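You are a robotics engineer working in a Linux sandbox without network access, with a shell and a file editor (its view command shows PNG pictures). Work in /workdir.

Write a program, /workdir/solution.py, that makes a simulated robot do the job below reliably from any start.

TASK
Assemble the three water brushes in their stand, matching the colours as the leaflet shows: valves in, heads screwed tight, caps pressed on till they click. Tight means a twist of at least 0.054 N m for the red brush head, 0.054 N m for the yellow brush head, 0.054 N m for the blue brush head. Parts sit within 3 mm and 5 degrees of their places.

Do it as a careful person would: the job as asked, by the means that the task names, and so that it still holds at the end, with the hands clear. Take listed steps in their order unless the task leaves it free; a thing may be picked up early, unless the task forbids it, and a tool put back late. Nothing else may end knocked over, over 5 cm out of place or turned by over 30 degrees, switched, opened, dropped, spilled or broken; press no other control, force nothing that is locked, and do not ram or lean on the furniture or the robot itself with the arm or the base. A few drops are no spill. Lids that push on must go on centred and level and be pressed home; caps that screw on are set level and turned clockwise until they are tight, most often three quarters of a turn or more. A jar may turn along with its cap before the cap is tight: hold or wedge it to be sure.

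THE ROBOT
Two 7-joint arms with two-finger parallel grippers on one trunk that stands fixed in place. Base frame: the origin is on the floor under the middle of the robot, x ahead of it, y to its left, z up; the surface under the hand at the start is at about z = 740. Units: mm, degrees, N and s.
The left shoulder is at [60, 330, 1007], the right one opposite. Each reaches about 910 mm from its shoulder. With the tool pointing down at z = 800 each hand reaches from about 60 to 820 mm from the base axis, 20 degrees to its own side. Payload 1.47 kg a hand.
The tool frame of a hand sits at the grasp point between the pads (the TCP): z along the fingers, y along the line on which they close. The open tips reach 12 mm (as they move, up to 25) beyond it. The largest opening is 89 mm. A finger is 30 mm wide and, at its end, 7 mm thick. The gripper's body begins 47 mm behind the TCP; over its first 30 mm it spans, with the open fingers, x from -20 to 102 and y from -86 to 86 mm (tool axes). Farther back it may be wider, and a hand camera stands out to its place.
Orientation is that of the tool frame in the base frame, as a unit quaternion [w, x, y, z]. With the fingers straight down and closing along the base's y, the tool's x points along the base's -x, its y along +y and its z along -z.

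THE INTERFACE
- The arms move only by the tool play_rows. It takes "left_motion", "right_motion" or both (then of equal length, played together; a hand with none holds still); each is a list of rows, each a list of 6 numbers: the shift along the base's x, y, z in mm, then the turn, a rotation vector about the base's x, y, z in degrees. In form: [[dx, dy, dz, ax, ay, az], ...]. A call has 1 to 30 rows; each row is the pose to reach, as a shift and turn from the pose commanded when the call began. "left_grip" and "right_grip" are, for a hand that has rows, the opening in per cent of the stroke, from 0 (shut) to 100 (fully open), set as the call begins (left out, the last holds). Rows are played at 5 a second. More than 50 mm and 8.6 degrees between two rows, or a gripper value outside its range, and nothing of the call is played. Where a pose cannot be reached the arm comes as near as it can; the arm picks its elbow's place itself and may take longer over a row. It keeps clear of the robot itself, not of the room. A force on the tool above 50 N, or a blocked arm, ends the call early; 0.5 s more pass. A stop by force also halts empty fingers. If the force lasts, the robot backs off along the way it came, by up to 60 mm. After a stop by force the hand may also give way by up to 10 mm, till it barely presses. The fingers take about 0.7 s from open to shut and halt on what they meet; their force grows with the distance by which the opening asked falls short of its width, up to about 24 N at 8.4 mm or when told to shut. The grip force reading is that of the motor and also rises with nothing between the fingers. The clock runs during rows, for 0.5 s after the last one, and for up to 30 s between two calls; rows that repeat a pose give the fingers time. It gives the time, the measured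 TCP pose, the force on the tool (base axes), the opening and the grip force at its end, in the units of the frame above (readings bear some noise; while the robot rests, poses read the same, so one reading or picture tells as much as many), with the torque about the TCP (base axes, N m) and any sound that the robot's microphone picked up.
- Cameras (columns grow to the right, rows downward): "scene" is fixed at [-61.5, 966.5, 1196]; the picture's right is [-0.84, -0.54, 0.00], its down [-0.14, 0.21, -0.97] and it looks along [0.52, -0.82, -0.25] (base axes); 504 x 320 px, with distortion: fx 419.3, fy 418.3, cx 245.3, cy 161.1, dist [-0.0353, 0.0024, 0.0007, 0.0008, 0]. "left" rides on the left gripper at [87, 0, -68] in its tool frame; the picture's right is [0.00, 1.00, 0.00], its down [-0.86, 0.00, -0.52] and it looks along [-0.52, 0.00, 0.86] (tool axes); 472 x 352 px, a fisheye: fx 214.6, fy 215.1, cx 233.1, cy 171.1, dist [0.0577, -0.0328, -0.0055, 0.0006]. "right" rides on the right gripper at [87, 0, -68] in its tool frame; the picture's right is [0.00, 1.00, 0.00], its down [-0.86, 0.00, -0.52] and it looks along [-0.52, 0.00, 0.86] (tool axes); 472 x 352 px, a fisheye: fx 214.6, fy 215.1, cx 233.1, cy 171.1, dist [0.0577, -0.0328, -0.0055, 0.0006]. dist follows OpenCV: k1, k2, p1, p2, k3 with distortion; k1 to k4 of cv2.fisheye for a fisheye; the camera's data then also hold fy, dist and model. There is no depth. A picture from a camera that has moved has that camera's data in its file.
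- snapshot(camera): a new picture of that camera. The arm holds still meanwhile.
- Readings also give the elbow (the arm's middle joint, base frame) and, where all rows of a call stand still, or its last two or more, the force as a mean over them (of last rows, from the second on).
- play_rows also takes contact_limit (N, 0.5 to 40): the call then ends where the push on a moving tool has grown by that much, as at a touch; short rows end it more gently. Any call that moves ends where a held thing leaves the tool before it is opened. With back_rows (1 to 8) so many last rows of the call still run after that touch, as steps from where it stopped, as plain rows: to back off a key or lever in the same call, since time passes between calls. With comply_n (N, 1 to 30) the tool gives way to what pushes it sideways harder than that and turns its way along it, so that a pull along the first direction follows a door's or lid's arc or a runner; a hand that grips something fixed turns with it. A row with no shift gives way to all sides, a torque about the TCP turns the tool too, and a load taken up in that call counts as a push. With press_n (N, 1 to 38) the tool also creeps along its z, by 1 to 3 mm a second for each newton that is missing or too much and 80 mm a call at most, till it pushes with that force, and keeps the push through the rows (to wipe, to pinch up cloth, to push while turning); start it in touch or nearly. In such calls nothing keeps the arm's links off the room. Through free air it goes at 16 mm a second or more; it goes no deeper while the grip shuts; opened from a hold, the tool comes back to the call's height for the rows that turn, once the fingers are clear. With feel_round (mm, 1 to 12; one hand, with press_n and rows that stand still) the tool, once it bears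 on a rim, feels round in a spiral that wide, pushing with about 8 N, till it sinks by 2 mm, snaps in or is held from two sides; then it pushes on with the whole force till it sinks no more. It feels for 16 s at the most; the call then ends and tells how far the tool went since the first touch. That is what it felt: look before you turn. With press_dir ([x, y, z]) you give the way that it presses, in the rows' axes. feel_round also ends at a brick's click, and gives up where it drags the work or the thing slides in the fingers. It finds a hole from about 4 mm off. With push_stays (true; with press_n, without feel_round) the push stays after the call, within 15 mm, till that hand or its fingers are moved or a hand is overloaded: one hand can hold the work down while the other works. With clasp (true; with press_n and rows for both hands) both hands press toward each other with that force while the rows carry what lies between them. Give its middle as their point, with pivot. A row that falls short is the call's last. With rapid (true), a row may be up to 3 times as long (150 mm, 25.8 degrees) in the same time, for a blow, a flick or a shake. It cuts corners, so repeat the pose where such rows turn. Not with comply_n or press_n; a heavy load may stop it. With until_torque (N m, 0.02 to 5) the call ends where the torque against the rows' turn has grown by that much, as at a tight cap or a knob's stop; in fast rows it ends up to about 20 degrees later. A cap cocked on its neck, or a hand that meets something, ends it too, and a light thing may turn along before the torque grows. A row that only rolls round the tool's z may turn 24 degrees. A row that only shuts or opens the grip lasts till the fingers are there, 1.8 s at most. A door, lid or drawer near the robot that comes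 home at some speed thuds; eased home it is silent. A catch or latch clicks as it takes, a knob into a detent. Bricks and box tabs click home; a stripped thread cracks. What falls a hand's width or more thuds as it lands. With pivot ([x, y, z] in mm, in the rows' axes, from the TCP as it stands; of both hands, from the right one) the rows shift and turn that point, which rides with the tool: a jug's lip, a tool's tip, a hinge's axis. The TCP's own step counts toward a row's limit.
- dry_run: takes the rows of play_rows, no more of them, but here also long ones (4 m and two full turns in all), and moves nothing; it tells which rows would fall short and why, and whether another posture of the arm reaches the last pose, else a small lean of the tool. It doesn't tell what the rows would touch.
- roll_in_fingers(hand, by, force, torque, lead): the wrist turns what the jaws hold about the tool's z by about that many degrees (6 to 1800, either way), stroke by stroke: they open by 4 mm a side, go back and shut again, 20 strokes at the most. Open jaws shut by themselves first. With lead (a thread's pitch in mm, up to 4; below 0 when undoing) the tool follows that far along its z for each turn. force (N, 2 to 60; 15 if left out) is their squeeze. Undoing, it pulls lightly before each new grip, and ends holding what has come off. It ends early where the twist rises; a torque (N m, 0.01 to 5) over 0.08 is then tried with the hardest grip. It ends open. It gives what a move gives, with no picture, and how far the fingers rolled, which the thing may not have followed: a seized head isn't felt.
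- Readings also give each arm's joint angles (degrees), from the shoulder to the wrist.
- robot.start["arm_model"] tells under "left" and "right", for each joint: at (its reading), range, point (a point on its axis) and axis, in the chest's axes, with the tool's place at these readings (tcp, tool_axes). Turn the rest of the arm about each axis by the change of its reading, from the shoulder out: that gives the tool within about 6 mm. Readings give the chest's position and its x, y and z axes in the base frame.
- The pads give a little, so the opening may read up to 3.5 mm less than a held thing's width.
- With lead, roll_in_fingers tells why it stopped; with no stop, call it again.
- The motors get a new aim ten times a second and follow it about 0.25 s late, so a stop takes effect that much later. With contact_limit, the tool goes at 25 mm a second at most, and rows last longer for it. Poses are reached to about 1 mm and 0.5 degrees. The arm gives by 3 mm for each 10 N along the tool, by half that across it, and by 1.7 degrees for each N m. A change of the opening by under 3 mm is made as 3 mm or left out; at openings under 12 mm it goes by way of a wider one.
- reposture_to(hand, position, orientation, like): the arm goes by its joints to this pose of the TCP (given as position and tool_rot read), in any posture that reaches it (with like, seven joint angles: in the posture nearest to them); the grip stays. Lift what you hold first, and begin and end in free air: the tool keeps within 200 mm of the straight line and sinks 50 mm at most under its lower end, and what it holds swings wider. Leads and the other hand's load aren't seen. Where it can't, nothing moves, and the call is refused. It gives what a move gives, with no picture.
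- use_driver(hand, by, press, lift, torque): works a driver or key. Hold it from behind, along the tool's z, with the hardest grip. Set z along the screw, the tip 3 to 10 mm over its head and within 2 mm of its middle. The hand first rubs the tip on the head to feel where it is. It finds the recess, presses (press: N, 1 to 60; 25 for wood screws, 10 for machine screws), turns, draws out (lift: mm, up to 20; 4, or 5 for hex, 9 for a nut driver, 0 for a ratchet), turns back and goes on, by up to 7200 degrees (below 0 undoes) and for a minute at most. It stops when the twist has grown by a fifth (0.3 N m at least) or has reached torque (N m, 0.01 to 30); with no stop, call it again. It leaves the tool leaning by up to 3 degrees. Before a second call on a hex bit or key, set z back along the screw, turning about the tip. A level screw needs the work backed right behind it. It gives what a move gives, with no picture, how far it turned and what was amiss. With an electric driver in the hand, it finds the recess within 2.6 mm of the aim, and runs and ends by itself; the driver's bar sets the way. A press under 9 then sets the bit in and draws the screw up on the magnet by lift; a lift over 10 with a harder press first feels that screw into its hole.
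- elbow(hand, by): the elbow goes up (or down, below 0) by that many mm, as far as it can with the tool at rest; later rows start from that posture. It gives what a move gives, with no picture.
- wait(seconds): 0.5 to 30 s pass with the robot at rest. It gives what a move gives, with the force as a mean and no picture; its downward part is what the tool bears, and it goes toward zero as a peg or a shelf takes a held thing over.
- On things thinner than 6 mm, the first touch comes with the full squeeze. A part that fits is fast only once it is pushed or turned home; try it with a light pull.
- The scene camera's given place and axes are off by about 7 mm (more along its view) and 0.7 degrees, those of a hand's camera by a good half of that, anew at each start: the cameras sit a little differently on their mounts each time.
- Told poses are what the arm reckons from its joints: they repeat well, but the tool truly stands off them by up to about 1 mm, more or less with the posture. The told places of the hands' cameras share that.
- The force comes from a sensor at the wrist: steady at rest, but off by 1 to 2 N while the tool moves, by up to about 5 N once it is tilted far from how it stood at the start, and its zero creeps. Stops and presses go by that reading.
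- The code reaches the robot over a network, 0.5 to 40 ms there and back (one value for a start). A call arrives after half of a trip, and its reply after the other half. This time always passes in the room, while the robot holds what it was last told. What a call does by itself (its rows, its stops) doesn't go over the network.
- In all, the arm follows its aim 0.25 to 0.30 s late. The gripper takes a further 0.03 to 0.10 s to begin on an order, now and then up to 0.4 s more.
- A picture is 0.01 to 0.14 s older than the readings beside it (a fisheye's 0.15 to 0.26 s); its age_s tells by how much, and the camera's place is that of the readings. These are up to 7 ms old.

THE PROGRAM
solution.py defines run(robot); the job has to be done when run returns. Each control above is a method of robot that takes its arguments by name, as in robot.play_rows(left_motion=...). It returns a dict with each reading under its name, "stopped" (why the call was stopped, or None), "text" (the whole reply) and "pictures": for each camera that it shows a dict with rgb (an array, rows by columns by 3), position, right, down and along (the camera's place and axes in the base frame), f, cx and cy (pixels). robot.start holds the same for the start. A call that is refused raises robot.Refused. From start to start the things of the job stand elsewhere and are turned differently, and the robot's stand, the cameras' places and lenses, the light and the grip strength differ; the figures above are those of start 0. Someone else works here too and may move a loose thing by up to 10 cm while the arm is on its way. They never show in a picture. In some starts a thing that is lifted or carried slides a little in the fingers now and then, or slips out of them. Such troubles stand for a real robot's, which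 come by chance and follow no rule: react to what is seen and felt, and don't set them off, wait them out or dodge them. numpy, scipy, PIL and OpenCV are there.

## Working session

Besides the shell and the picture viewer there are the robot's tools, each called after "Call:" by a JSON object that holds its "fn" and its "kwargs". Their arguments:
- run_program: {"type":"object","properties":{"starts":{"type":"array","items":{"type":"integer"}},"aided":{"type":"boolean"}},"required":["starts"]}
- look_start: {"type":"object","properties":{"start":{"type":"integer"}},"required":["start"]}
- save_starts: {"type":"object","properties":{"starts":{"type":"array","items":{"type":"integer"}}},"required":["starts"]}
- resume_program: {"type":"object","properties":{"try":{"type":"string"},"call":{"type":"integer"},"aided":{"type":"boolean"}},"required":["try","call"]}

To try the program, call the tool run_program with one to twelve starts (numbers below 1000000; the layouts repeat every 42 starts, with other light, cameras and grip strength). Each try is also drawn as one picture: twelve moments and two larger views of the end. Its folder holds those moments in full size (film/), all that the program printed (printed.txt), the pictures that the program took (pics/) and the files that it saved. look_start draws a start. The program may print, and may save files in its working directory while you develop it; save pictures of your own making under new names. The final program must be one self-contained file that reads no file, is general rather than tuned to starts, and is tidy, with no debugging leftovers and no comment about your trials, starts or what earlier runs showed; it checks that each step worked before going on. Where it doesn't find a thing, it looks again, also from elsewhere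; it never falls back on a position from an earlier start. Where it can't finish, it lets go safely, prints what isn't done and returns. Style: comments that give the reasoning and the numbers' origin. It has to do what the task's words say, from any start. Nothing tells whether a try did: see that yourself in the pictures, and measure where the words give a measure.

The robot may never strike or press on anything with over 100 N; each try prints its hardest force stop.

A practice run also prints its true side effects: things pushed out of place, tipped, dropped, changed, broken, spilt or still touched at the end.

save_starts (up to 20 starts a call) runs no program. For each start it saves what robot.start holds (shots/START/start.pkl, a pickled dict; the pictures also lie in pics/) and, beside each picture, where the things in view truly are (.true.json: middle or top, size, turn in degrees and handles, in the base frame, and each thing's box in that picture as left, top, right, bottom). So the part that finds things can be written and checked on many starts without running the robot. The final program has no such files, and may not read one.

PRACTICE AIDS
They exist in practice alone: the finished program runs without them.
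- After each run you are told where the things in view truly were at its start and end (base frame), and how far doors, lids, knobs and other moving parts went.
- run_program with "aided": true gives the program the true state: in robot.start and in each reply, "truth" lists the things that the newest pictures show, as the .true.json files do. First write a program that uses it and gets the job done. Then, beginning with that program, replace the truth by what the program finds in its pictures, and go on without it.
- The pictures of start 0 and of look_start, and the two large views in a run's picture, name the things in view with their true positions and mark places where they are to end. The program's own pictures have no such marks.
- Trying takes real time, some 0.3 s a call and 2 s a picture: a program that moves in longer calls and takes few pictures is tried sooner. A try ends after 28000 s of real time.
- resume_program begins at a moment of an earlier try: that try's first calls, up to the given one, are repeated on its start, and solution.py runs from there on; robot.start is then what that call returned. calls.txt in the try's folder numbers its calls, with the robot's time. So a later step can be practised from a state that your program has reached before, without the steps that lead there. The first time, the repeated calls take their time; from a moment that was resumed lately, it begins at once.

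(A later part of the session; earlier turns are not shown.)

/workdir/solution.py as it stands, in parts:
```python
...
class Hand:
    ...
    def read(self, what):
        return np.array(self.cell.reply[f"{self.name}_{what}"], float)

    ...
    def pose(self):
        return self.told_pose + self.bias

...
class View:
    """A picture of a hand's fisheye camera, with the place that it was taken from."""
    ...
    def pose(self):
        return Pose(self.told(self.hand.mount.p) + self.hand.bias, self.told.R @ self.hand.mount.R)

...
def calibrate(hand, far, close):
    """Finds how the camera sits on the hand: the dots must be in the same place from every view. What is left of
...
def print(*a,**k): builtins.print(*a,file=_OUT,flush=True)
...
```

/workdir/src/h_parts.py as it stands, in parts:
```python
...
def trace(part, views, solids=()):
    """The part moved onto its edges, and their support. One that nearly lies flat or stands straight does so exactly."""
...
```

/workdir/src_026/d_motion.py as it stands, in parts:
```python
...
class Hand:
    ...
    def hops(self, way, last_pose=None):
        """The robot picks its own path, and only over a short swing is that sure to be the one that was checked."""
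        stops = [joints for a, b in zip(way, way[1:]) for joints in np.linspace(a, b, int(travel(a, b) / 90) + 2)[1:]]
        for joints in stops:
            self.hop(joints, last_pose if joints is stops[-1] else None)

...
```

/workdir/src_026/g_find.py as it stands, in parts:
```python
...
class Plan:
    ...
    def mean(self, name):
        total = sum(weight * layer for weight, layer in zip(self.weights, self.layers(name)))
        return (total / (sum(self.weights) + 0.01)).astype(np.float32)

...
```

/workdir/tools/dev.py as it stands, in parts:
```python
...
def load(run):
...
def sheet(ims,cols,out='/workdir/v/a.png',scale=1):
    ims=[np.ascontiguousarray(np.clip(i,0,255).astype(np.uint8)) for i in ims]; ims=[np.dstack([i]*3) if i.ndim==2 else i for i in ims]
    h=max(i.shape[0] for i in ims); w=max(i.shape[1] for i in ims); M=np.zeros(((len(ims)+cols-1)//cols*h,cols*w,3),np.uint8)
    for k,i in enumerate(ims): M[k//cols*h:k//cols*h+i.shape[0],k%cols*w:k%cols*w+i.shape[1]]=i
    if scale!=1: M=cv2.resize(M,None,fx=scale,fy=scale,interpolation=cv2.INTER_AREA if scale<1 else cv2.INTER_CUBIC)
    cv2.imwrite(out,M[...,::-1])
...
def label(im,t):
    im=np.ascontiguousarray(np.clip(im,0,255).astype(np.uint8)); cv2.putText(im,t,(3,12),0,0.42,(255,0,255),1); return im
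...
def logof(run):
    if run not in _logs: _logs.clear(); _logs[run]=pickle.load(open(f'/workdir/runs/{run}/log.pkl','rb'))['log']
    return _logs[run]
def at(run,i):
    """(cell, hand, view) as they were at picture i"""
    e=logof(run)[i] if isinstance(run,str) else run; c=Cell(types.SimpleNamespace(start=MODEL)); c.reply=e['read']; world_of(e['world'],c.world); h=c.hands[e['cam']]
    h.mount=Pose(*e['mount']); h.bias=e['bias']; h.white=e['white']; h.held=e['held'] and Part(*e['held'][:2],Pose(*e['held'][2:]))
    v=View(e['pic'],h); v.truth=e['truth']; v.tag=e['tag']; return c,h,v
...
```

```bash
cd /workdir && for r in runs/026_start*; do echo $r $(grep calib $r/trace.txt | grep -v pic | cut -c9-100 | tr '\n' ' '); awk '/^PUT/{k=$2" "$3} /held .* err/{if(k!=""){l=$0; sub(/.*err/,"",l); sub(/tilt.*/,"",l); last=l}} /^   home/{printf "%s", last} END{print ""}' $r/trace.txt | tr -s ' ' | cut -c1-260; done; cat src/j_survey.py
```

```text
runs/026_start126 left True [-0.65 0.87 11.21] [0. 0. 0.2] right True [1.93 1.84 3.51] [ 0. 0. -1.05]
 [ 0.1 -0.2 -0.4] [-0.2 -0.3 -0.9] [-0. -0.7 -0.8] [ 0.1 0.7 -0.9] [-0.4 -0.3 -0.7] [ 0.2 0.2 -1.2] [-0.3 -0.5 -0. ] [ 1. 0.1 -1.2] [ 0.2 -0.3 -0.1] [-0.1 -0.2 -0.7] [ 0.4 -0.4 0. ] [ 0.6 0.5 -0.7] 
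runs/026_start127 left True [ 0.32 3.07 -10.04] [ 0. 0. -0.05] right True [ 1.51 1.62 -1.19] [ 0. 0. -1.24]
 [ 0.8 0.2 -0. ] [ 0.4 -0.7 -1. ] [-0.1 -0.5 -0.5] [-0.7 0.4 0.1] [ 0.4 -0.1 0.1] [ 0.2 0.3 -0. ] [-0.2 -0.2 -1. ] [ 0.5 -0.5 -0.2] [ 0.3 -0.5 -0.7] [ 0.9 -0.7 0. ] [ 0.7 -0.3 -0.8] [ 0.4 -0.4 -0.4] 
runs/026_start128 left True [-2.11 -1.08 -2.33] [0. 0. 0.33] right True [ 1.59 0.51 -9.6 ] [0. 0. 0.24]
 [ 0.3 -0.4 -0.1] [-0.3 0.1 -0.2] [ 0.3 -0.5 -0.1] [-0.6 -0.5 0.1] [ 0.3 -0.8 -0.3] [-0.2 -0.3 0.3] [ 0.1 1.6 -0.3] [0.6 1.5 0.1] [0.1 0.9 0.2] [-0.6 0.7 0.8] [ 0.4 0.7 -0.7] [ 0.6 0.7 -0.3] 
runs/026_start129 left True [1.28 1.18 1.42] [ 0. 0. -0.08] right True [-0.72 0.06 0.46] [ 0. 0. -0.29]
 [-0.8 0.3 0.7] [-0.3 0.4 -1.2] [0.1 0.1 0.3] [-0.3 0.3 0.1] [-0.5 -0.4 0.2] [0. 0.7 0.1] [ 1.1 -0.1 -0.2] [ 0.8 -0.2 0.8] [0.4 0.1 0. ] [ 0.5 -0.4 0.1] [-0.1 0.5 -0.2] [-0.2 -0.7 -0.4] 
runs/026_start130 left True [-0.88 3.5 0.49] [ 0. 0. -3.65] right True [-7.13 1.41 -2.16] [0. 0. 0.97]
 [-2.1 -2. -3.3] [-1.9 -1.9 -3.1] [-2.1 -1.6 -3.6] [-2.2 -2.2 -3.6] [-0.1 -0.3 -0.1] [-2.9 -1. -4.1] [-2.8 -1.5 -4. ] [ 0.6 2.5 -3.1] [-2.2 -1.7 -4.1] [-1. 1.7 0.7] [-0.2 0.9 0.9] [-1.1 -0.5 1.8] [-1.2 0.9 0.2] [-1.2 0.5 0.9] [-1.3 0.7 1. ] 
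runs/026_start131 left True [-1.71 0.94 9.93] [ 0. 0. -0.23] right True [-1.18 2.4 3.31] [0. 0. 0.24]
 [-0. 1.5 -1.3] [ 0.2 1. -1. ] [ 0.4 0.8 -0.8] [0.5 1.2 0.1] [ 0.7 1.1 -1.1] [ 0.6 0.6 -0.6] [-0.2 -0.2 0.3] [ 0.5 0.5 -0.5] [-0.4 -0.6 1.2] [ 0.2 -0.6 1.2] [-0.1 0. 0.8] [-0.2 -0.4 0.1] 
runs/026_start133 left True [ 2.18 -1.17 -1.1 ] [ 0. 0. -0.33] right True [1.34 3.26 0.24] [0. 0. 0.98]
 [-0.2 -0. -1.6] [-0.6 0.4 -1.2] [-0.3 0.2 -2.1] [-0.4 -0.1 -0.4] [-0.2 0.5 -0.5] [ 0.3 0.1 -0.1] [ 1.5 -1.4 0.9] [ 1.3 -0.2 1.8] [ 1.5 -0.9 1.5] [ 1.4 -0.7 0.1] [ 1.1 -0.1 0.9] [ 0.4 -0.5 1.2] 
runs/026_start134 left True [ 1.16 -1.59 -1.24] [ 0. 0. -0.4] right True [ 3.71 2.75 -6.9 ] [0. 0. 0.42]
 [ 0.7 1.2 -0.4] [ 1.1 -0.8 -0.2] [ 0.4 0.1 -1.5] [-0. 0.2 0.1] [1.1 0.2 0.2] [ 1.1 -0. -1.1] [ 0.5 0.6 -0.1] [-0.3 -0.1 0.3] [-0.5 -0.1 1.2] [ 0.4 0.1 -0.5] [-0.4 0.4 0.3] [0.6 1.9 0.8] 
runs/026_start136 left True [ 6.51 -0.67 1.46] [ 0. 0. -0.37] right True [ 0.15 -2.23 -2.13] [ 0. 0. -1.18]
 [ 0.3 0.1 -1.1] [-0.1 -0.3 -1.5] [ 0.2 -0. -1.2] [ 0.1 -0.1 0. ] [ 0.2 0.1 -0.4] [ 0.4 -0.5 -0.8] [ 1.3 -1.1 1.1] [ 2.3 -1. 1.3] [ 1.5 0.2 -0.6] [ 1.4 -1.2 -1.3] [ 2.3 -1.3 -0.2] [ 1.7 -0.9 -0.8] 
runs/026_start137 left True [-0.27 -2.31 -3.78] [ 0. 0. -0.03] right True [-0.08 -4.25 6.67] [0. 0. 0.69]
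 [ 0.3 -0.2 -0.2] [ 0.2 0.1 -1.2] [-0.3 -0. -0.5] [-1. 0.1 -0.9] [-0.3 0.1 -0.1] [-0.1 -0.4 -1.1] [ 0.4 -0.1 -0.8] [ 0.8 -0.5 1. ] [ 0.1 -1. 0.4] [ 0.6 -0.1 -0.2] [-0.1 -0.6 0.6] [0.4 0.2 0.2] 
runs/026_start139 left True [-1.42 -5.23 0.97] [0. 0. 0.96] right True [-0.2 3.98 12.66] [ 0. 0. -0.3]
 [-0.4 -0.2 -0.7] [-0.6 -0.4 -0.2] [-0.3 -0.8 -1. ] [ 0.3 -0.2 -0.3] [0.5 0.6 1.9] [ 0.2 -0.1 0.4] [-0.1 0.2 0.2] [ 0.3 -0.5 0.9] [-0. 0.2 -0.8] [-0.1 -0.7 -0.8] [ 0.2 -0.5 -0.7] [-0.2 0.1 -0.9] 
runs/026_start83 left True [ 0.19 0.01 -1.15] [0. 0. 0.11] right True [0.51 1.04 3.38] [0. 0. 0.25]
 [-0. -0.8 -0.7] [-0.3 -0.6 -0.9] [-0.7 0.3 0.7] [-0.4 0.1 -0.2] [-1.2 1. 2. ] [-0.4 -0.8 0.3] [-0. -0.2 0.3] [ 0.2 0.1 -0. ] [ 0.7 -0.5 0.8] [-0.4 -0.4 0.4] [-0.2 0.1 -0.7] [ 0.3 -0.4 -0.2] 


# ---------------------------------------------------------------- getting to know the table

# Places of the camera (y toward the hand's own side), and how far the fingers lean forward there. The first three see
# that half of the table from three directions; the others look again, lower and from elsewhere.
SURVEY = [((470, 370, 1080), 40), ((470, 90, 1080), 40), ((680, 230, 1060), 32)]
SURVEY_AGAIN = [((330, 250, 1050), 30), ((560, 480, 1000), 35), ((600, 20, 1040), 30), ((730, 400, 1000), 35)]


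def survey(hand, places=SURVEY):
    """Pictures of the table from high up, with the fingers shut so that they hide little."""
    hand.other.park()
    hand.grip(0)
    views = []
    for eye, lean in places:
        R = frame(turn(Y, -lean) @ -Z, X)
        try:
            hand.reach(Pose(np.array(eye) * [1, hand.side, 1] - R @ CAMERA.p, R))
            views.append(hand.picture())
        except Trouble as trouble:
            print(trouble)
    return views


def circle_stand(hand):
    """Pictures of the dots with the hand turned and tilted in turn; only that tells its camera's offset from theirs."""
    middle, views = hand.cell.world.stand([0, DOT_OFFSET / 2, 0]), []
    outward = heading_of(middle - hand.arm.points[0])
    for yaw, lean, height in ((0, 55, 75), (-115, 0, 60), (0, 0, 100), (115, 0, 60)):
        # Leaning outward gives the arm more reach, and a higher place more room.
        for more, higher, share in grid((0, 20, 35), (0, 40), (1, 0.8)):
            R = turn(Z, outward) @ turn(Y, -max(lean, more)) @ turn(Z, yaw * share) @ frame(-Z, X)
            ray = R @ turn(Y, 13) @ CAMERA.axis
            eye = middle + ray * (height + higher + (R @ CAMERA.p)[2]) / ray[2]
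            try:
                hand.reach(Pose(eye - R @ CAMERA.p, R))
            except Trouble:
                continue
            views.append(hand.picture())
            break
    return views


def seek_stand(hand, views=None):
    """Finds the stand in the given survey or a new one, else from other places. Returns the views that show it."""
    views = views or survey(hand)
    if not find_stand(hand.cell.world, views):
        views = survey(hand, SURVEY_AGAIN)
        if not find_stand(hand.cell.world, views):
            raise Trouble("the stand isn't found")
    return views


def explore(cell):
    """Finds the fixtures, measures both cameras' mounts on the stand's dots, and then finds the parts."""
    world, views = cell.world, []
    for hand in cell.hands.values():
        own = survey(hand)
        hand.white = table_colour(own)
        world.leaflet = world.leaflet or find_leaflet(own)
        for _ in range(3):
            own = seek_stand(hand, own)
            if calibrate(hand, own, circle_stand(hand)):
                break
            own = survey(hand)
        views += own
    world.leaflet = find_leaflet(views)
    take_stock(cell, views)


def take_stock(cell, views=None):
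    """Finds everything loose anew. Where that has not helped before, it also looks from other places."""
    world = cell.world
    if views is None:
        places = SURVEY + (SURVEY_AGAIN if cell.setbacks > 1 else [])
        views = [view for hand in cell.hands.values() for view in survey(hand, places)]
        find_stand(world, views)
    views = [view.without_stand() for view in views]
    wanted = [(kind, None if kind == "valve" else colour) for kind in KINDS for colour in COLOURS if kind not in world.built[colour]]
    world.boards = find_boards(views)
    world.clutter = find_clutter(world, views)
    world.loose = find_parts(world, views, wanted)
    world.clutter = find_clutter(world, views)   # a huddle of parts may have passed for clutter
```

```bash
cd /workdir && cat src/g_find.py; head -22 runs/026_start130/trace.txt | cut -c1-150; cat exp/c3.py
```

```text
# ---------------------------------------------------------------- finding the fixtures

class Plan:
    """The work area from above, on a grid with x down the rows and y along them."""
    LOW, HIGH = np.array([330.0, -660.0]), np.array([990.0, 600.0])

    def __init__(self, views, z, step=2.0):
        self.views, self.step = views, step
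        x, y = np.meshgrid(*(np.arange(a, b, step) for a, b in zip(self.LOW, self.HIGH)), indexing="ij")
        self.points = np.dstack([x, y, np.full_like(x, z)])
        self.pixels = [view.project(self.points) for view in views]
        # A near view counts for more than a far one.
        self.weights = [(sample(view.map("free"), pixels) > 0.99) * (300 / np.linalg.norm(self.points - view.pose.p, axis=2)) ** 3
                        for view, pixels in zip(views, self.pixels)]

    def layers(self, name):
        return [sample(view.map(name), pixels) for view, pixels in zip(self.views, self.pixels)]

    def mean(self, name):
        total = sum(weight * layer for weight, layer in zip(self.weights, self.layers(name)))
        return (total / (sum(self.weights) + 0.01)).astype(np.float32)

    def spots(self, name, inner, outer):
        """How much a disc of the material stands out from a ring that begins at the outer radius."""
        reach = int((outer + 4) / self.step)
        radius = self.step * np.hypot(*np.mgrid[-reach:reach + 1, -reach:reach + 1])
        disc, around = radius <= inner, (radius >= outer) & (radius <= outer + 4)
        return cv2.filter2D(self.mean(name), -1, disc / disc.sum() - around / around.sum())

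    def peaks(self, score, apart, least, most, heights=None):
        """The best (score, point) pairs that lie apart."""
        score, found = score.copy(), []
        points = self.points if heights is None else np.dstack([self.points[..., :2], heights])
        while len(found) < most and score.max() > least:
            at = np.unravel_index(score.argmax(), score.shape)
            found.append((float(score[at]), points[at]))
            cv2.circle(score, (int(at[1]), int(at[0])), int(apart / self.step), -1, -1)
        return found


def table_colour(views):
    """The table fills most of a view from high up, so the median tint of its well-lit pixels is the table's."""
    pixels = np.concatenate([view.rgb[20:200:4, 100:380:4].reshape(-1, 3) for view in views]).astype(float)
    pixels = pixels[(pixels.max(axis=1) < 250) & (pixels.max(axis=1) > 50)]
    return 3 * np.median(pixels / pixels.sum(axis=1, keepdims=True), axis=0)


def stand_marks(world):
    """The dots, and the mouths of the sockets that are still empty."""
    marks = [(ring(DOT_RADIUS, DOT_HEIGHT, x, DOT_OFFSET), colour) for colour, x in world.slots.items()]
    return marks + [(corners([x, 0, 0], [*SOCKET_SIZE, 0]), "dark") for colour, x in world.slots.items() if not world.built[colour]]


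def dot_rows(view):
    """Where one view shows a red, a yellow and a blue dot in a row at the sockets' pitch, as (stand, slots) pairs."""
    plan = Plan([view], STAND_TOP)
    for dots in itertools.product(*(plan.peaks(plan.spots(colour, 6, 10), 15, 0.15, 6) for colour in COLOURS)):
        for order, sign in itertools.product(((0, 1, 2), (1, 0, 2), (0, 2, 1)), (1, -1)):
            a, b, c = (dots[i][1] for i in order)
            if np.linalg.norm(a + c - 2 * b) < 10 and abs(np.linalg.norm(c - a) - 2 * SOCKET_PITCH) < 9:
                R = frame(Z, sign * (c - a))
                yield (Pose((a + b + c) / 3 - DOT_OFFSET * R[:, 1], R),
                       {COLOURS[i]: sign * (place - 1) * SOCKET_PITCH for place, i in enumerate(order)})


def find_stand(world, views):
    """Takes the row of dots that the most views bear out; the leaflet's print has such rows too. Each view gets
    its own fit, since a camera may not be calibrated yet. Tells if the stand was found."""
    options = []
    for pose, slots in itertools.chain(*map(dot_rows, views)):
        if slots == world.slots or not world.slots:
            trial = copy.copy(world)
            trial.stand, trial.slots = pose, slots
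            fits = [fit(stand_marks(trial), pose, [view], [8, 8, 0, 0, 0, 3], reach=9, solids=trial.brush_solids()) for view in views]
            options.append((sum(support ** 3 for _, support in fits), fits, slots))
    if not options or max(option[0] for option in options) < 0.5:
        return False
    _, fits, world.slots = max(options, key=lambda option: option[0])
    world.stand = max(zip(fits, views), key=lambda pair: pair[0][1] ** 2 * pair[1].scale(pair[0][0].p))[0][0]
    return True


def calibrate(hand, far, close):
    """Finds how the camera sits on the hand: the dots must be in the same place from every view. What is left of
    the stand's height is the arm's bias. Tells if all close views agree, which they don't if the stand was moved."""
    world = hand.cell.world

    def unpack(x):
        return Pose(x[:3], turn(x[3:6], 1.0)), world.stand.nudged(np.r_[x[6:9], 0, 0, x[9]])

    def misses(x):   # in units of the 0.4 mm that the arm's pose is good to; the mount is good to 5 mm and 0.6 degrees
        mount, stand = unpack(x)
        return np.concatenate([(view.project(stand(dot), view.told @ mount) - pixel) / view.scale(stand.p) / 0.4
                               for view, dot, pixel in sightings] + [x[:3] / 5, x[3:6] / 0.6])

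    for _ in range(2):   # the first round's mount helps to find the dots that it missed
        sightings = []
        for view, (colour, x) in itertools.product(far + close, world.slots.items()):
            dot = Pose(world.stand([x, DOT_OFFSET, DOT_HEIGHT]), world.stand.R)
            if shows(view, dot(ring(DOT_RADIUS + 2)), []).all():
                # The camera may sit over 10 mm off, along its view too, which changes the dot's size.
                guesses = [dot + shift for shift in grid((0, -9, 9), (0, -9, 9), [0])]
                seen, support = best_fit([(ring(DOT_RADIUS), colour)], guesses, [view], [8, 8, 8, 0, 0, 0], np.zeros(3), 6 * view.scale(dot.p))
                if support > 0.8:
                    sightings.append((view, [x, DOT_OFFSET, DOT_HEIGHT], view.project(seen.p)))
        if len(sightings) < 6:
            return False
        solution = least_squares(misses, np.zeros(10), loss="soft_l1", f_scale=2)
        hand.mount, stand = unpack(solution.x)
        world.stand = Pose([*stand.p[:2], STAND_TOP], stand.R)
        hand.bias = world.stand.p - stand.p
        for view in far + close:
            view.maps.pop("free")
    sizes = np.linalg.norm(solution.fun[:-6].reshape(-1, 2), axis=1)
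    agreeing = [view for (view, _, _), size in zip(sightings, sizes) if size < 6]
    return len(close) >= 4 and all(view in agreeing for view in close)


def find_boards(views):
    """Squares of wood with bare table round them; the edges on top tell rails from pegs, and which way they run."""
    plan = Plan(views, BOARD_TOP, 4.0)
    wood = np.maximum(plan.mean("wood"), 0.6 * plan.mean("colourful"))
    yaws, scores = np.arange(0, 90, 3), []
    for yaw in yaws:
        out = np.abs(grid(range(-42, 43), range(-42, 43)) * plan.step @ turn(Z, yaw)[:2, :2]).max(axis=1).reshape(85, 85) - Board.SIZE / 2
        inside, outside = (out < 0) & (out > -30), (out > 0) & (out < 16)
        scores.append(cv2.filter2D(wood, -1, inside / inside.sum() - outside / outside.sum()))
    boards = []
    for _, point in plan.peaks(np.max(scores, axis=0), 190, 0.5, 2):
        row, column = np.round((point[:2] - plan.LOW) / plan.step).astype(int)
        pose = Pose(point, turn(Z, yaws[np.argmax([score[row, column] for score in scores])]))
        best = sorted(views, key=lambda view: -view.scale(point))[:3]
        pose, _ = fit(Board(pose, False).pieces()[:1], pose, best, [4, 4, 0, 0, 0, 3])
        options = [Board(pose.nudged([0, 0, 0, 0, 0, yaw]), railed) for railed in (True, False) for yaw in (0, 90, 180, 270)]
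        boards.append(max(options, key=lambda board: fit(board.pieces()[1:], board.pose, best, np.zeros(6), reach=1.5)[1]))
    return boards


def find_leaflet(views):
    """The leaning plane on which the print looks the same from all views, and the stretch of it that has print."""
    prints = []
    for view in views:
        grey = np.log(view.map("rgb").min(axis=2) + 15)
        prints.append((cv2.GaussianBlur(grey, (0, 0), 1.3) - cv2.GaussianBlur(grey, (0, 0), 6)).clip(-0.15, 0.15) * view.map("free"))

    def sheet(x, yaw):
        return Pose([x, 0, TABLE], turn(Z, yaw) @ turn(Y, LEAFLET_LEAN) @ np.column_stack([-Y, Z, -X]))

    def agreement(x, yaw, step):
        across = np.arange(-500, 500, step)
        points = sheet(x, yaw)(grid(across, np.arange(45, 150, step), [0]))
        layers = np.array([sample(image, view.project(points)) for image, view in zip(prints, views)])
        return across, (layers.sum(axis=0) ** 2 - (layers ** 2).sum(axis=0)).reshape(len(across), -1).sum(axis=1)

    best = max(grid(np.arange(620, 940, 8), np.arange(-12, 13, 3)), key=lambda place: agreement(*place, 9)[1].sum())
    best = max(best + grid(np.arange(-8, 9, 2), np.arange(-3, 3.1, 0.75)), key=lambda place: agreement(*place, 5)[1].sum())
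    across, printed = agreement(*best, 2)
    printed = np.sqrt(np.maximum(printed, 0))
    width = int(LEAFLET_SIZE[0] / 2) - 10   # the print has a margin of 10 mm
    middle = across[np.convolve(printed, np.ones(width), "same").argmax()]
    # The print is lopsided, so the sheet's own edges have the last word.
    paper = [(corners([0, LEAFLET_SIZE[1] / 2, 0], [*LEAFLET_SIZE, 0]), None)]
    fits = [fit(paper, sheet(*best).nudged([middle + shift, 0, 0, 0, 0, 0]), views, [6, 1, 1, 0, 0.5, 0], reach=3)
            for shift in range(-36, 37, 8)]
    return max(fits, key=lambda result: result[1])[0]


def find_clutter(world, views):
    """Heaps of whatever else is big and colourful."""
    plan = Plan(views, TABLE + 10, 3.0)
    strange = (plan.mean("colourful") > 0.6) & (plan.mean("wood") < 0.4) & could_lie_at(world, plan.points)
    for solid in world.solids():
        if solid not in world.clutter:
            strange[strange] = solid.distance(plan.points[strange]) > 3
    wide = cv2.morphologyEx(strange.astype(np.uint8), cv2.MORPH_OPEN, cv2.getStructuringElement(cv2.MORPH_ELLIPSE, (13, 13)))
    count, labels = cv2.connectedComponents(wide)
    return [Heap(plan, labels == label) for label in range(1, count)]
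  pic 0 survey t=11.3
  pic 1 survey t=15.1
  pic 2 survey t=18.9
  snap 0 t=18.9 the left hand can't reach its place
  snap 1 t=18.9 the left hand can't reach its place
  pic 3 calib t=29.2
  pic 4 calib t=37.9
  pic 5 calib t=42.0
  pic 6 calib t=46.2
   calib left True [-0.88  3.5   0.49] [ 0.    0.   -3.65]
  pic 7 survey t=59.2
  pic 8 survey t=62.1
  pic 9 survey t=66.7
  pic 10 calib t=72.4
  pic 11 calib t=77.7
  pic 12 calib t=82.0
  pic 13 calib t=86.2
   calib right True [-7.13  1.41 -2.16] [0.   0.   0.97]
STOCK 86.2 stand [555.  70. 776.] boards 2 clutter 1 ['red cap [ 659. -260.  759.]', 'blue head [ 710. -166.  758.]', 'blue barrel [610. 282. 767.]', 
EXAMINE red barrel left t=118.7 [617. 221. 768.]
  pic 14 examine t=128.7
  pic 15 examine t=133.2
exec(open('/workdir/tools/dev.py').read())
import re
for d in sorted(glob.glob('runs/02[1-9]_start*')):
    run=d[5:]
    if not any(a in run for a in sys.argv[1:]): continue
    L=logof(run); txt=open(d+'/trace.txt').read(); out=[]
    for m in re.finditer(r'pic (\d+) calib t=[\d.]+\n   calib (\w+) (\w+) \[([^\]]*)\]',txt):
        i=int(m.group(1)); k=i
        while L[k]['tag']=='calib': k-=1
        c,h,_=at(run,k+1); V=[]
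        for j in range(k-2,i+1):
            c.reply=L[j]['read']; V.append(View(L[j]['pic'],h))
        t=time.time(); r=calibrate(h,V[:3],V[3:]); out.append(f"{m.group(2)[0]} {m.group(3)[0]}>{str(r)[0]} {h.mount.p.round(1)} d{np.abs(h.mount.p-np.array(m.group(4).split(),float)).max():.1f} b{h.bias[2]:.1f}")
    print(run,' | '.join(out),f'{time.time()-t:.1f}s')
```

```bash
cd /workdir && export OMP_NUM_THREADS=1 && cat > exp/c4.py <<'EOF'
exec(open('/workdir/tools/dev.py').read())
import solution as S
run=sys.argv[1]; i0=int(sys.argv[2])
L=logof(run); c,h,_=at(run,i0+3); V=[]
for j in range(i0,i0+7):
    c.reply=L[j]['read']; V.append(View(L[j]['pic'],h))
ls=S.least_squares
def spy(f,x,**k):
    r=ls(f,x,**k); print(r.x.round(2)); print(np.linalg.norm(r.fun[:-6].reshape(-1,2),axis=1).round(1)); 
    cov=np.linalg.inv(r.jac.T@r.jac); print('sd',np.sqrt(np.diag(cov)).round(2))
    import inspect
    print([V.index(v) for v,_,_ in inspect.getclosurevars(f).nonlocals['sightings']])
    return r
S.least_squares=spy
print(S.calibrate(h,V[:3],V[3:]),h.mount.p,h.bias,c.world.stand.p)
print([(t['centre'],t['yaw']) for l in L[i0:i0+8] for t in l['truth'] or [] if 'stand' in t['name']])
for v in V: print(v.pose.p.round(),v.pose.axis)
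sheet([label(v.rgb.copy(),str(i)) for i,v in enumerate(V)],4)
EOF
python exp/c4.py 026_start130 0; grep -h "calib .* True" runs/02[4-6]*/trace.txt | sed -E 's/.*\[ *0\. +0\. +([-0-9.]+) *\]/\1/' | sort -n | tr '\n' ' '
```

```text
[-0.79  3.3   0.58  0.38  0.74  0.32 -1.59  3.73  3.45 -0.36]
[1.8 1.3 1.5 0.5 0.6 0.6 2.1 1.  3.5 2.9 2.7 0.3 0.2 1.3 1.5 1.2 1.3 1.3 0.4 0.7]
sd [0.28 0.58 0.58 0.13 0.07 0.05 0.16 0.15 0.46 0.15]
[0, 0, 0, 1, 1, 1, 2, 2, 3, 3, 3, 4, 4, 4, 5, 5, 5, 6, 6, 6]
[-0.88  3.5   0.49  0.42  0.76  0.36 -0.01  0.    3.65 -0.04]
[2.1 1.1 1.5 0.4 0.8 0.5 1.7 0.7 3.1 2.6 2.7 0.3 0.2 1.3 1.6 1.3 1.2 1.4 0.3 0.7]
sd [0.29 0.59 0.59 0.13 0.07 0.05 0.17 0.15 0.46 0.15]
[0, 0, 0, 1, 1, 1, 2, 2, 3, 3, 3, 4, 4, 4, 5, 5, 5, 6, 6, 6]
True [-0.88  3.5   0.49] [ 0.    0.   -3.65] [555.68  69.1  776.  ]
[([553.0, 67.0, 758.0], -54.0), ([553.0, 67.0, 758.0], -54.0), ([553.0, 67.0, 758.0], -54.0), ([553.0, 67.0, 758.0], -54.0), ([553.0, 67.0, 758.0], -54.0), ([553.0, 67.0, 758.0], -54.0), ([553.0, 67.0, 758.0], -54.0), ([553.0, 67.0, 758.0], -54.0)]
[ 467.  371. 1075.] [ 0.16 -0.01 -0.99]
[ 467.   92. 1075.] [ 0.16 -0.01 -0.99]
[ 676.  230. 1056.] [ 0.02 -0.01 -1.  ]
[397. 148. 995.] [ 0.36 -0.21 -0.91]
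[518.  41. 901.] [ 0.4   0.32 -0.86]
[593.  41. 942.] [-0.45  0.24 -0.86]
[550. 103. 902.] [-0.02 -0.51 -0.86]
-3.65 -1.32 -1.24 -1.18 -1.05 -0.73 -0.7 -0.57 -0.48 -0.44 -0.4 -0.38 -0.37 -0.33 -0.33 -0.3 -0.29 -0.28 -0.26 -0.25 -0.24 -0.23 -0.18 -0.15 -0.08 -0.07 -0.06 -0.05 -0.04 -0.03 -0.02 -0.01 -0. 0.01 0.01 0.02 0.04 0.04 0.05 0.06 0.07 0.07 0.08 0.11 0.16 0.17 0.19 0.2 0.24 0.24 0.24 0.25 0.3 0.31 0.31 0.32 0.33 0.33 0.42 0.45 0.54 0.64 0.64 0.69 0.8 0.81 0.81 0.96 0.97 0.98 1.04 
```

```bash
cd /workdir && cat > exp/q16.py <<'EOF'
import glob,re,numpy as np
D=[]
for f in sorted(glob.glob('runs/02[3-6]_start*/trace.txt')):
    t=open(f).read(); b={}
    for m in re.finditer(r'calib (\w+) True \[[^]]*\] \[([^]]*)\]',t): b[m.group(1)]=float(m.group(2).split()[-1])
    for kind in ('barrel','valve'):
        for m in re.finditer(r'PRESS %s \w+ t=.*\n(?:.*\n){1,5}?   over (\w+) \[([^]]*)\] lean 0.*\n     touch press lim 2 at \[([^]]*)\]'%kind,t):
            D.append((kind=='valve',b[m.group(1)],float(m.group(3).split()[-1])-float(m.group(2).split()[-1])))
D=np.array(D,float)
for k in (0,1):
    d=D[D[:,0]==k]; print(len(d),np.polyfit(d[:,1],d[:,2],1),'sd with bias',d[:,2].std(),'mean',d[:,2].mean(),'without',(d[:,2]-d[:,1]).std())
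    d=d[np.abs(d[:,1])<2]; print(len(d),np.polyfit(d[:,1],d[:,2],1),'sd with bias',d[:,2].std(),'without',(d[:,2]-d[:,1]).std())
EOF
python exp/q16.py; grep -n "bias" src/*.py tools/dev.py | cut -c1-220
```

```text
134 [0.84642096 0.01205491] sd with bias 0.6819005094182955 mean 0.012686567164225258 without 0.3564993094379913
131 [0.53061225 0.05447889] sd with bias 0.37548872645605347 without 0.3599498828817548
130 [ 0.83924387 -0.08839789] sd with bias 0.6709002165685425 mean -0.07923076923071991 without 0.33417633441823114
127 [ 0.54735244 -0.04543897] sd with bias 0.3631893498066946 without 0.3379974799973977
src/d_motion.py:18:        self.bias = np.zeros(3)                     # from where the arm reckons it is to where it is
src/d_motion.py:33:        return self.told_pose + self.bias
src/d_motion.py:127:            self.cell.call("reposture_to", hand=self.name, position=(pose.p - self.bias).tolist(), orientation=[w, x, y, z],
src/e_view.py:34:        return Pose(self.told(self.hand.mount.p) + self.hand.bias, self.told.R @ self.hand.mount.R)
src/e_view.py:38:        return self.told_tool + self.hand.bias
src/g_find.py:87:    the stand's height is the arm's bias. Tells if all close views agree, which they don't if the stand was moved."""
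src/g_find.py:113:        hand.bias = world.stand.p - stand.p
tools/dev.py:74:    h.mount=Pose(*e['mount']); h.bias=e['bias']; h.white=e['white']; h.held=e['held'] and Part(*e['held'][:2],Pose(*e['held'][2:]))
tools/dev.py:86:        d=e[n]; h.bias=d['bias']; h.mount=Pose(*d['mount']); h.held=d['held'] and Part(*d['held'][:2],Pose(*d['held'][2:]))
```

```bash
cd /workdir && cat src/e_view.py; grep -n "told" src/*.py tools/dev.py exp/dbg.py | cut -c1-200; sed -n 60,95p tools/dev.py
```

```text
# ---------------------------------------------------------------- pictures

HUES = {"red": 0, "yellow": 46, "blue": 221}


def ramp(value, zero, one):
    return np.clip((value - zero) / (one - zero), 0, 1)


def sample(image, pixels):
    """The image at fractional pixels, given in an array of any shape."""
    flat = np.asarray(pixels, np.float32).reshape(1, -1, 2)
    values = [cv2.remap(image, flat[:, at:at + 32000], None, cv2.INTER_LINEAR, borderMode=cv2.BORDER_REPLICATE)
              for at in range(0, flat.shape[1], 32000)]   # OpenCV limits a map's sides
    return np.hstack(values).reshape(np.shape(pixels)[:-1] + image.shape[2:])


class View:
    """A picture of a hand's fisheye camera, with the place that it was taken from."""

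    def __init__(self, picture, hand):
        self.hand, self.told_tool, self.opening = hand, hand.told_pose, hand.opening
        axes = np.column_stack([picture["right"], picture["down"], picture["along"]])
        # The camera's place is reckoned from the tool's, so that what is seen and where the tool goes agree.
        self.told = Pose(self.told_tool(CAMERA.p), Rotation.from_matrix(axes).as_matrix())
        self.focal, self.centre = np.array([picture["f"], picture["fy"]]), np.array([picture["cx"], picture["cy"]])
        self.lens = picture["dist"]
        self.rgb, self.maps, self.covers = picture["rgb"], {}, []

    @property
    def pose(self):
        return Pose(self.told(self.hand.mount.p) + self.hand.bias, self.told.R @ self.hand.mount.R)

    @property
    def tool(self):
        return self.told_tool + self.hand.bias

    def project(self, points, pose=None):
        x, y, z = (pose or self.pose).local(np.reshape(points, (-1, 3))).T
        out = np.sqrt(x * x + y * y) + 1e-9
        off_axis = np.minimum(np.arctan2(out, z), 1.4)
        t, (k1, k2, k3, k4) = off_axis * off_axis, self.lens
        stretch = off_axis * (1 + t * (k1 + t * (k2 + t * (k3 + t * k4)))) / out
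        pixels = np.array([x * stretch * self.focal[0] + self.centre[0], y * stretch * self.focal[1] + self.centre[1]]).T
        return pixels.reshape(np.shape(points)[:-1] + (2,))

    def scale(self, point):
        """Pixels per mm at a point."""
        return self.focal[0] / np.linalg.norm(point - self.pose.p)

    def map(self, name):
        if name not in self.maps:
            self.maps[name] = self.make_map(name).astype(np.float32)
        return self.maps[name]

    def at(self, name, points):
        return sample(self.map(name), self.project(points))

    def make_map(self, name):
        """How much each pixel is like a material, from 0 to 1. With the table taken as neutral, the plastics have
        a saturation of 0.5 to 0.8; the wood has hue 33 and saturation 0.35."""
        if name == "rgb":
            return self.rgb / self.hand.white
        if name == "free":
            return self.free_pixels()
        hue, saturation, value = cv2.split(cv2.cvtColor(cv2.GaussianBlur(self.map("rgb"), (0, 0), 0.6), cv2.COLOR_RGB2HSV))
        saturation = saturation * value / (value + 6)   # the hue of nearly black pixels is only grain
        if name in HUES:
            off = np.abs((hue - HUES[name] + 180) % 360 - 180)
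            strength = ramp(saturation + 0.014 * np.minimum(hue - 40, 12), 0.42, 0.58) if name == "yellow" \
                else ramp(saturation, 0.18, 0.45)
            # Closing fills the glint that runs along a round part.
            return cv2.morphologyEx(ramp(off, 24, 12) * strength, cv2.MORPH_CLOSE, np.ones((3, 3), np.uint8))
        if name == "wood":
            return ramp(np.abs(hue - 31), 16, 8) * ramp(saturation, 0.1, 0.26)
        if name == "colourful":
            return ramp(saturation, 0.12, 0.35)
        if name == "dark":   # not bounded, so that it still tells black from the deep shadow at its foot
            return -1.5 * np.log(value + 4) - 1.5 * np.minimum(saturation, 0.3)
        # The black valves are darker or greyer than whatever is round them, in light and in shadow alike.
        blackness = -np.log(value + 4) - 2.5 * np.minimum(saturation, 0.3)
        size = int(np.clip(26 * self.focal[0] / max(self.told.p[2] - BOARD_TOP, 1), 15, 45))
        standing_out = cv2.morphologyEx(blackness, cv2.MORPH_TOPHAT, np.ones((size, size), np.uint8))
        blackest = cv2.dilate(cv2.blur(standing_out * self.map("free"), (3, 3)), np.ones((size // 2, size // 2), np.uint8))
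        black = ramp(standing_out - np.clip(blackest - 0.8, 0, 0.6), 0.15, 0.65) * ramp(saturation, 0.3, 0.16) \
            * ramp(value / np.percentile(value, 85), 0.8, 0.55)
        # Blue blurred into wood looks grey too.
        return black * (1 - cv2.dilate(self.map("blue"), np.ones((5, 5), np.uint8)))

    def cover(self, pieces):
        """From now on these convex pieces count as being in the way, like the hand."""
        self.covers += pieces
        self.maps.pop("free", None)

    def without_stand(self):
        """Covers the brushes and the stand's marks, which would pass for loose parts."""
        world = self.hand.cell.world
        self.cover([solid.pose(corners(np.zeros(3), 2 * solid.half)) for solid in world.brush_solids()])
        self.cover([world.stand(vertices) for vertices, _ in stand_marks(world)])
        return self

    def free_pixels(self):
        """1 inside the lens's circle wherever the hand itself is not in the way."""
        height, width = self.rgb.shape[:2]
        u, v = np.meshgrid(np.arange(width), np.arange(height))
        free = (np.hypot(u - self.centre[0], v - self.centre[1]) < 1.05 * self.focal[0]).astype(np.uint8)
        free[:2], free[int(self.centre[1] + 0.62 * self.focal[1]):] = 0, 0
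        for vertices in [*map(self.tool, finger_boxes(self.opening)), *self.covers]:
            cv2.fillConvexPoly(free, cv2.convexHull(self.project(vertices).round().astype(np.int32)), 0)
        return cv2.erode(free, np.ones((3, 3), np.uint8))
src/d_motion.py:17:        self.mount = Pose(np.zeros(3), np.eye(3))   # the camera's true pose in its told pose
src/d_motion.py:27:    def told_pose(self):
src/d_motion.py:33:        return self.told_pose + self.bias
src/e_view.py:24:        self.hand, self.told_tool, self.opening = hand, hand.told_pose, hand.opening
src/e_view.py:27:        self.told = Pose(self.told_tool(CAMERA.p), Rotation.from_matrix(axes).as_matrix())
src/e_view.py:34:        return Pose(self.told(self.hand.mount.p) + self.hand.bias, self.told.R @ self.hand.mount.R)
src/e_view.py:38:        return self.told_tool + self.hand.bias
src/e_view.py:84:        size = int(np.clip(26 * self.focal[0] / max(self.told.p[2] - BOARD_TOP, 1), 15, 45))
src/g_find.py:95:        return np.concatenate([(view.project(stand(dot), view.told @ mount) - pixel) / view.scale(stand.p) / 0.4
    return f"err {m-t['centre']} tilt {tilt:.0f}/{t['tilt']} dyaw {dy if 10<t['tilt']<170 else 0:.1f}"
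def world_of(d,w=None):
    w=w or World(); P=lambda p:None if p is None else Pose(*p)
    w.stand=P(d['stand']); w.slots=d['slots']; w.leaflet=P(d['leaflet']); w.boards=[Board(Pose(p,R),r) for p,R,r in d['boards']]
    w.loose=[Part(k,cc,Pose(p,R)) for k,cc,p,R in d['loose']]; w.clutter=[Solid(Pose(e[0],np.eye(3)),e[1]) if len(e)==2 else Heap(Plan([],TABLE+10,e[2]),np.unpackbits(e[0])[:e[1][0]*e[1][1]].reshape(e[1])>0) for e in d['clutter']]
    if 'built' in d: w.built={k:list(v) for k,v in d['built'].items()}; w.fast=set(d['fast']) if 'fast' in d else {('head',c) for c in d['tight']}
    return w
_logs={}
def logof(run):
    if run not in _logs: _logs.clear(); _logs[run]=pickle.load(open(f'/workdir/runs/{run}/log.pkl','rb'))['log']
    return _logs[run]
def at(run,i):
    """(cell, hand, view) as they were at picture i"""
    e=logof(run)[i] if isinstance(run,str) else run; c=Cell(types.SimpleNamespace(start=MODEL)); c.reply=e['read']; world_of(e['world'],c.world); h=c.hands[e['cam']]
    h.mount=Pose(*e['mount']); h.bias=e['bias']; h.white=e['white']; h.held=e['held'] and Part(*e['held'][:2],Pose(*e['held'][2:]))
    v=View(e['pic'],h); v.truth=e['truth']; v.tag=e['tag']; return c,h,v
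def setq(c,h,q):
    t=h.arm.chain(q)[0]; r=dict(c.reply); n=h.name
    r[n+'_joint angles']=list(q); r[n+'_position']=list(t.p); x,y,z,w=Rotation.from_matrix(t.R).as_quat(); r[n+'_tool_rot']=[w,x,y,z]; c.reply=r
def describe(g):
    t=g.held.pose.inverse(); tip=t([0,0,tip_depth(WIDTH[g.held.kind])]); a=g.held.pose.axis
    return f"pitch {angle(a,-Z):.0f} side {np.sign(a[0]+1e-6):.0f} tip {tip[1:]} open {g.opening} merit {g.merit:.2f} tilt {angle(g.tool.axis,-Z):.0f}"
def snap(run,i):
    """cell as it was at the i-th trouble"""
    e=pickle.load(open(f'/workdir/runs/{run}/log.pkl','rb'))['snaps'][i]; c=Cell(types.SimpleNamespace(start=MODEL)); c.reply=e['read']; world_of(e['world'],c.world)
    for n,h in c.hands.items():
        d=e[n]; h.bias=d['bias']; h.mount=Pose(*d['mount']); h.held=d['held'] and Part(*d['held'][:2],Pose(*d['held'][2:]))
    print(e['what'],e['read']['clock']); return c
```

```bash
cd /workdir && cat > exp/q17.py <<'EOF'
import pickle,glob,numpy as np
np.set_printoptions(precision=0,suppress=True,linewidth=200)
H=pickle.load(open('v/hops.pkl','rb'))
for f in sorted(glob.glob('runs/02[1-3]_start*/log.pkl')):
    for h in pickle.load(open(f,'rb')).get('hops',[]): H.append((f[5:-8],)+h)
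R=[(h[5][5],h[5][6],h[5][3],h[5][4],np.abs(h[5]-h[6]).max(),h[1][0]) for h in H if h[5][5]<-59]
print('; '.join(f"{a:.0f},{b:.0f},{c:.0f},{d:.0f}{'!!%d'%o if o>6 else ''}" for a,b,c,d,o,n in sorted(R,key=lambda r:r[1])))
EOF
python exp/q17.py
```

```text
-74,-56,154,-38; -62,-54,72,83; -61,-52,76,81; -62,-51,94,82; -76,-47,152,-50; -67,-46,164,-41; -67,-46,164,-41; -77,-43,153,-49!!6; -77,-42,153,-48; -62,-42,96,77; -67,-38,94,104; -70,-38,143,-44; -74,-36,151,-14; -70,-35,149,10; -62,-33,152,-7; -66,-33,148,-38; -66,-33,148,-38; -70,-30,150,7; -67,-30,144,-28; -74,-30,162,-56; -67,-30,144,-28; -61,-28,166,17; -66,-28,140,82; -60,-28,166,17; -60,-27,166,16; -65,-27,149,-69; -65,-27,149,-69; -60,-27,166,16; -69,-27,143,-30; -60,-27,167,16; -68,-26,144,-29; -60,-26,166,16; -60,-24,145,67; -65,-24,150,-11; -61,-24,168,-52; -60,-22,135,62; -69,-21,168,-2; -59,-21,167,13; -59,-18,158,61; -60,-18,146,-23; -76,-18,120,67; -63,-18,122,67; -65,-18,132,72; -75,-18,136,67; -64,-17,99,-100; -74,-17,143,-11; -61,-15,156,55; -69,-15,142,76; -66,-14,132,67; -65,-14,128,63; -61,-14,143,62; -61,-14,143,62; -75,-14,102,42; -62,-13,141,54; -65,-13,135,56; -62,-12,129,63; -65,-12,146,60; -65,-11,146,59; -68,-11,148,66; -66,-11,131,42; -64,-11,141,53; -77,-11,121,39!!28; -77,-11,121,39!!28; -65,-11,152,-22; -83,-10,115,50; -72,-10,142,45; -60,-10,144,26; -64,-9,148,48; -76,-9,142,-29; -76,-8,142,-29; -77,-8,142,-29; -62,-8,144,59; -84,-8,133,47; -84,-8,133,47; -63,-8,149,42; -76,-8,142,-29; -64,-8,150,43; -65,-8,152,46; -64,-7,151,41; -64,-7,135,39; -75,-7,141,-30; -61,-7,171,40; -61,-7,148,32; -65,-7,148,42; -68,-7,136,-32; -65,-7,153,27; -72,-7,131,45; -69,-7,154,53; -76,-7,142,-29!!34; -76,-7,142,-29; -66,-7,148,40; -63,-7,146,36; -64,-7,148,37; -76,-6,142,-29!!34; -59,-6,146,11; -68,-6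,156,49; -59,-6,170,30!!11; -63,-6,145,36; -66,-6,151,39; -66,-5,156,37; -63,-5,151,25; -66,-5,151,41; -63,-5,152,25; -71,-5,132,4; -59,-5,148,-7; -66,-5,161,42; -69,-5,160,44; -70,-4,155,48; -73,-4,159,43; -63,-4,153,21; -67,-4,159,34; -63,-4,152,28; -62,-3,151,15; -67,-3,160,-43; -71,-3,159,48; -66,-3,159,6; -70,-3,158,34; -60,-3,148,16; -61,-2,145,10; -71,-2,148,44; -62,-2,147,10; -68,-2,174,25; -62,-2,149,46; -73,-1,163,36; -63,-1,160,32; -62,-1,149,-20; -70,-1,143,-71!!37; -74,-0,155,13; -80,-0,146,-19; -67,-0,167,4; -63,0,150,-25; -69,0,153,-34; -62,0,148,-28; -64,0,150,-16; -61,0,145,-13; -61,0,152,27; -60,0,145,-13; -61,1,146,-13; -63,1,135,-79!!130; -60,2,146,-14; -70,2,136,41; -67,2,164,31; -69,2,140,70; -60,2,147,26; -82,3,145,-52!!22; -71,3,158,-43; -66,3,147,35; -62,3,159,9; -65,3,143,-32; -60,3,147,-27; -63,4,159,9; -61,4,149,-30; -63,5,153,-35; -67,5,152,-33; -68,5,158,-41; -68,5,158,-41; -70,5,144,-44; -68,5,159,-45; -59,5,146,-34; -66,5,153,22; -59,6,134,13; -67,6,160,-46; -63,6,151,-26; -70,6,127,-57; -64,7,165,15; -66,7,147,15; -64,7,146,-38; -67,7,149,-46; -67,7,149,-61; -67,7,146,15; -69,8,115,-51; -65,8,152,-46; -63,8,148,-38; -64,8,170,-29!!12; -64,8,170,-29!!12; -64,8,170,-29!!12; -64,8,170,-29!!12; -61,8,164,26; -62,9,170,-32; -60,9,158,13; -61,9,169,-35; -68,9,152,-60; -59,9,167,-41; -72,9,115,-73; -72,9,115,-73!!28; -71,10,154,0!!61; -73,11,134,-94; -76,12,106,-39!!92; -81,13,110,-51; -81,13,110,-51; -87,13,159,52; -87,13,159,52; -85,14,144,58; -73,15,142,9; -73,15,142,9; -78,15,122,-73; -61,15,150,7; -67,16,153,21; -62,16,146,18; -59,16,131,-60; -62,16,126,-62; -62,17,151,-22; -61,18,166,-61; -64,19,128,-71; -78,20,133,-104; -62,20,153,29; -71,21,144,20; -59,21,115,-77; -64,22,117,-75; -62,22,120,-72; -59,28,113,-77; -59,28,113,-77; -61,30,107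,-81; -60,31,105,-81; -62,31,101,-83; -59,43,85,-91; -59,43,85,-91; -75,43,147,-2; -62,56,86,161; -62,56,86,161
```

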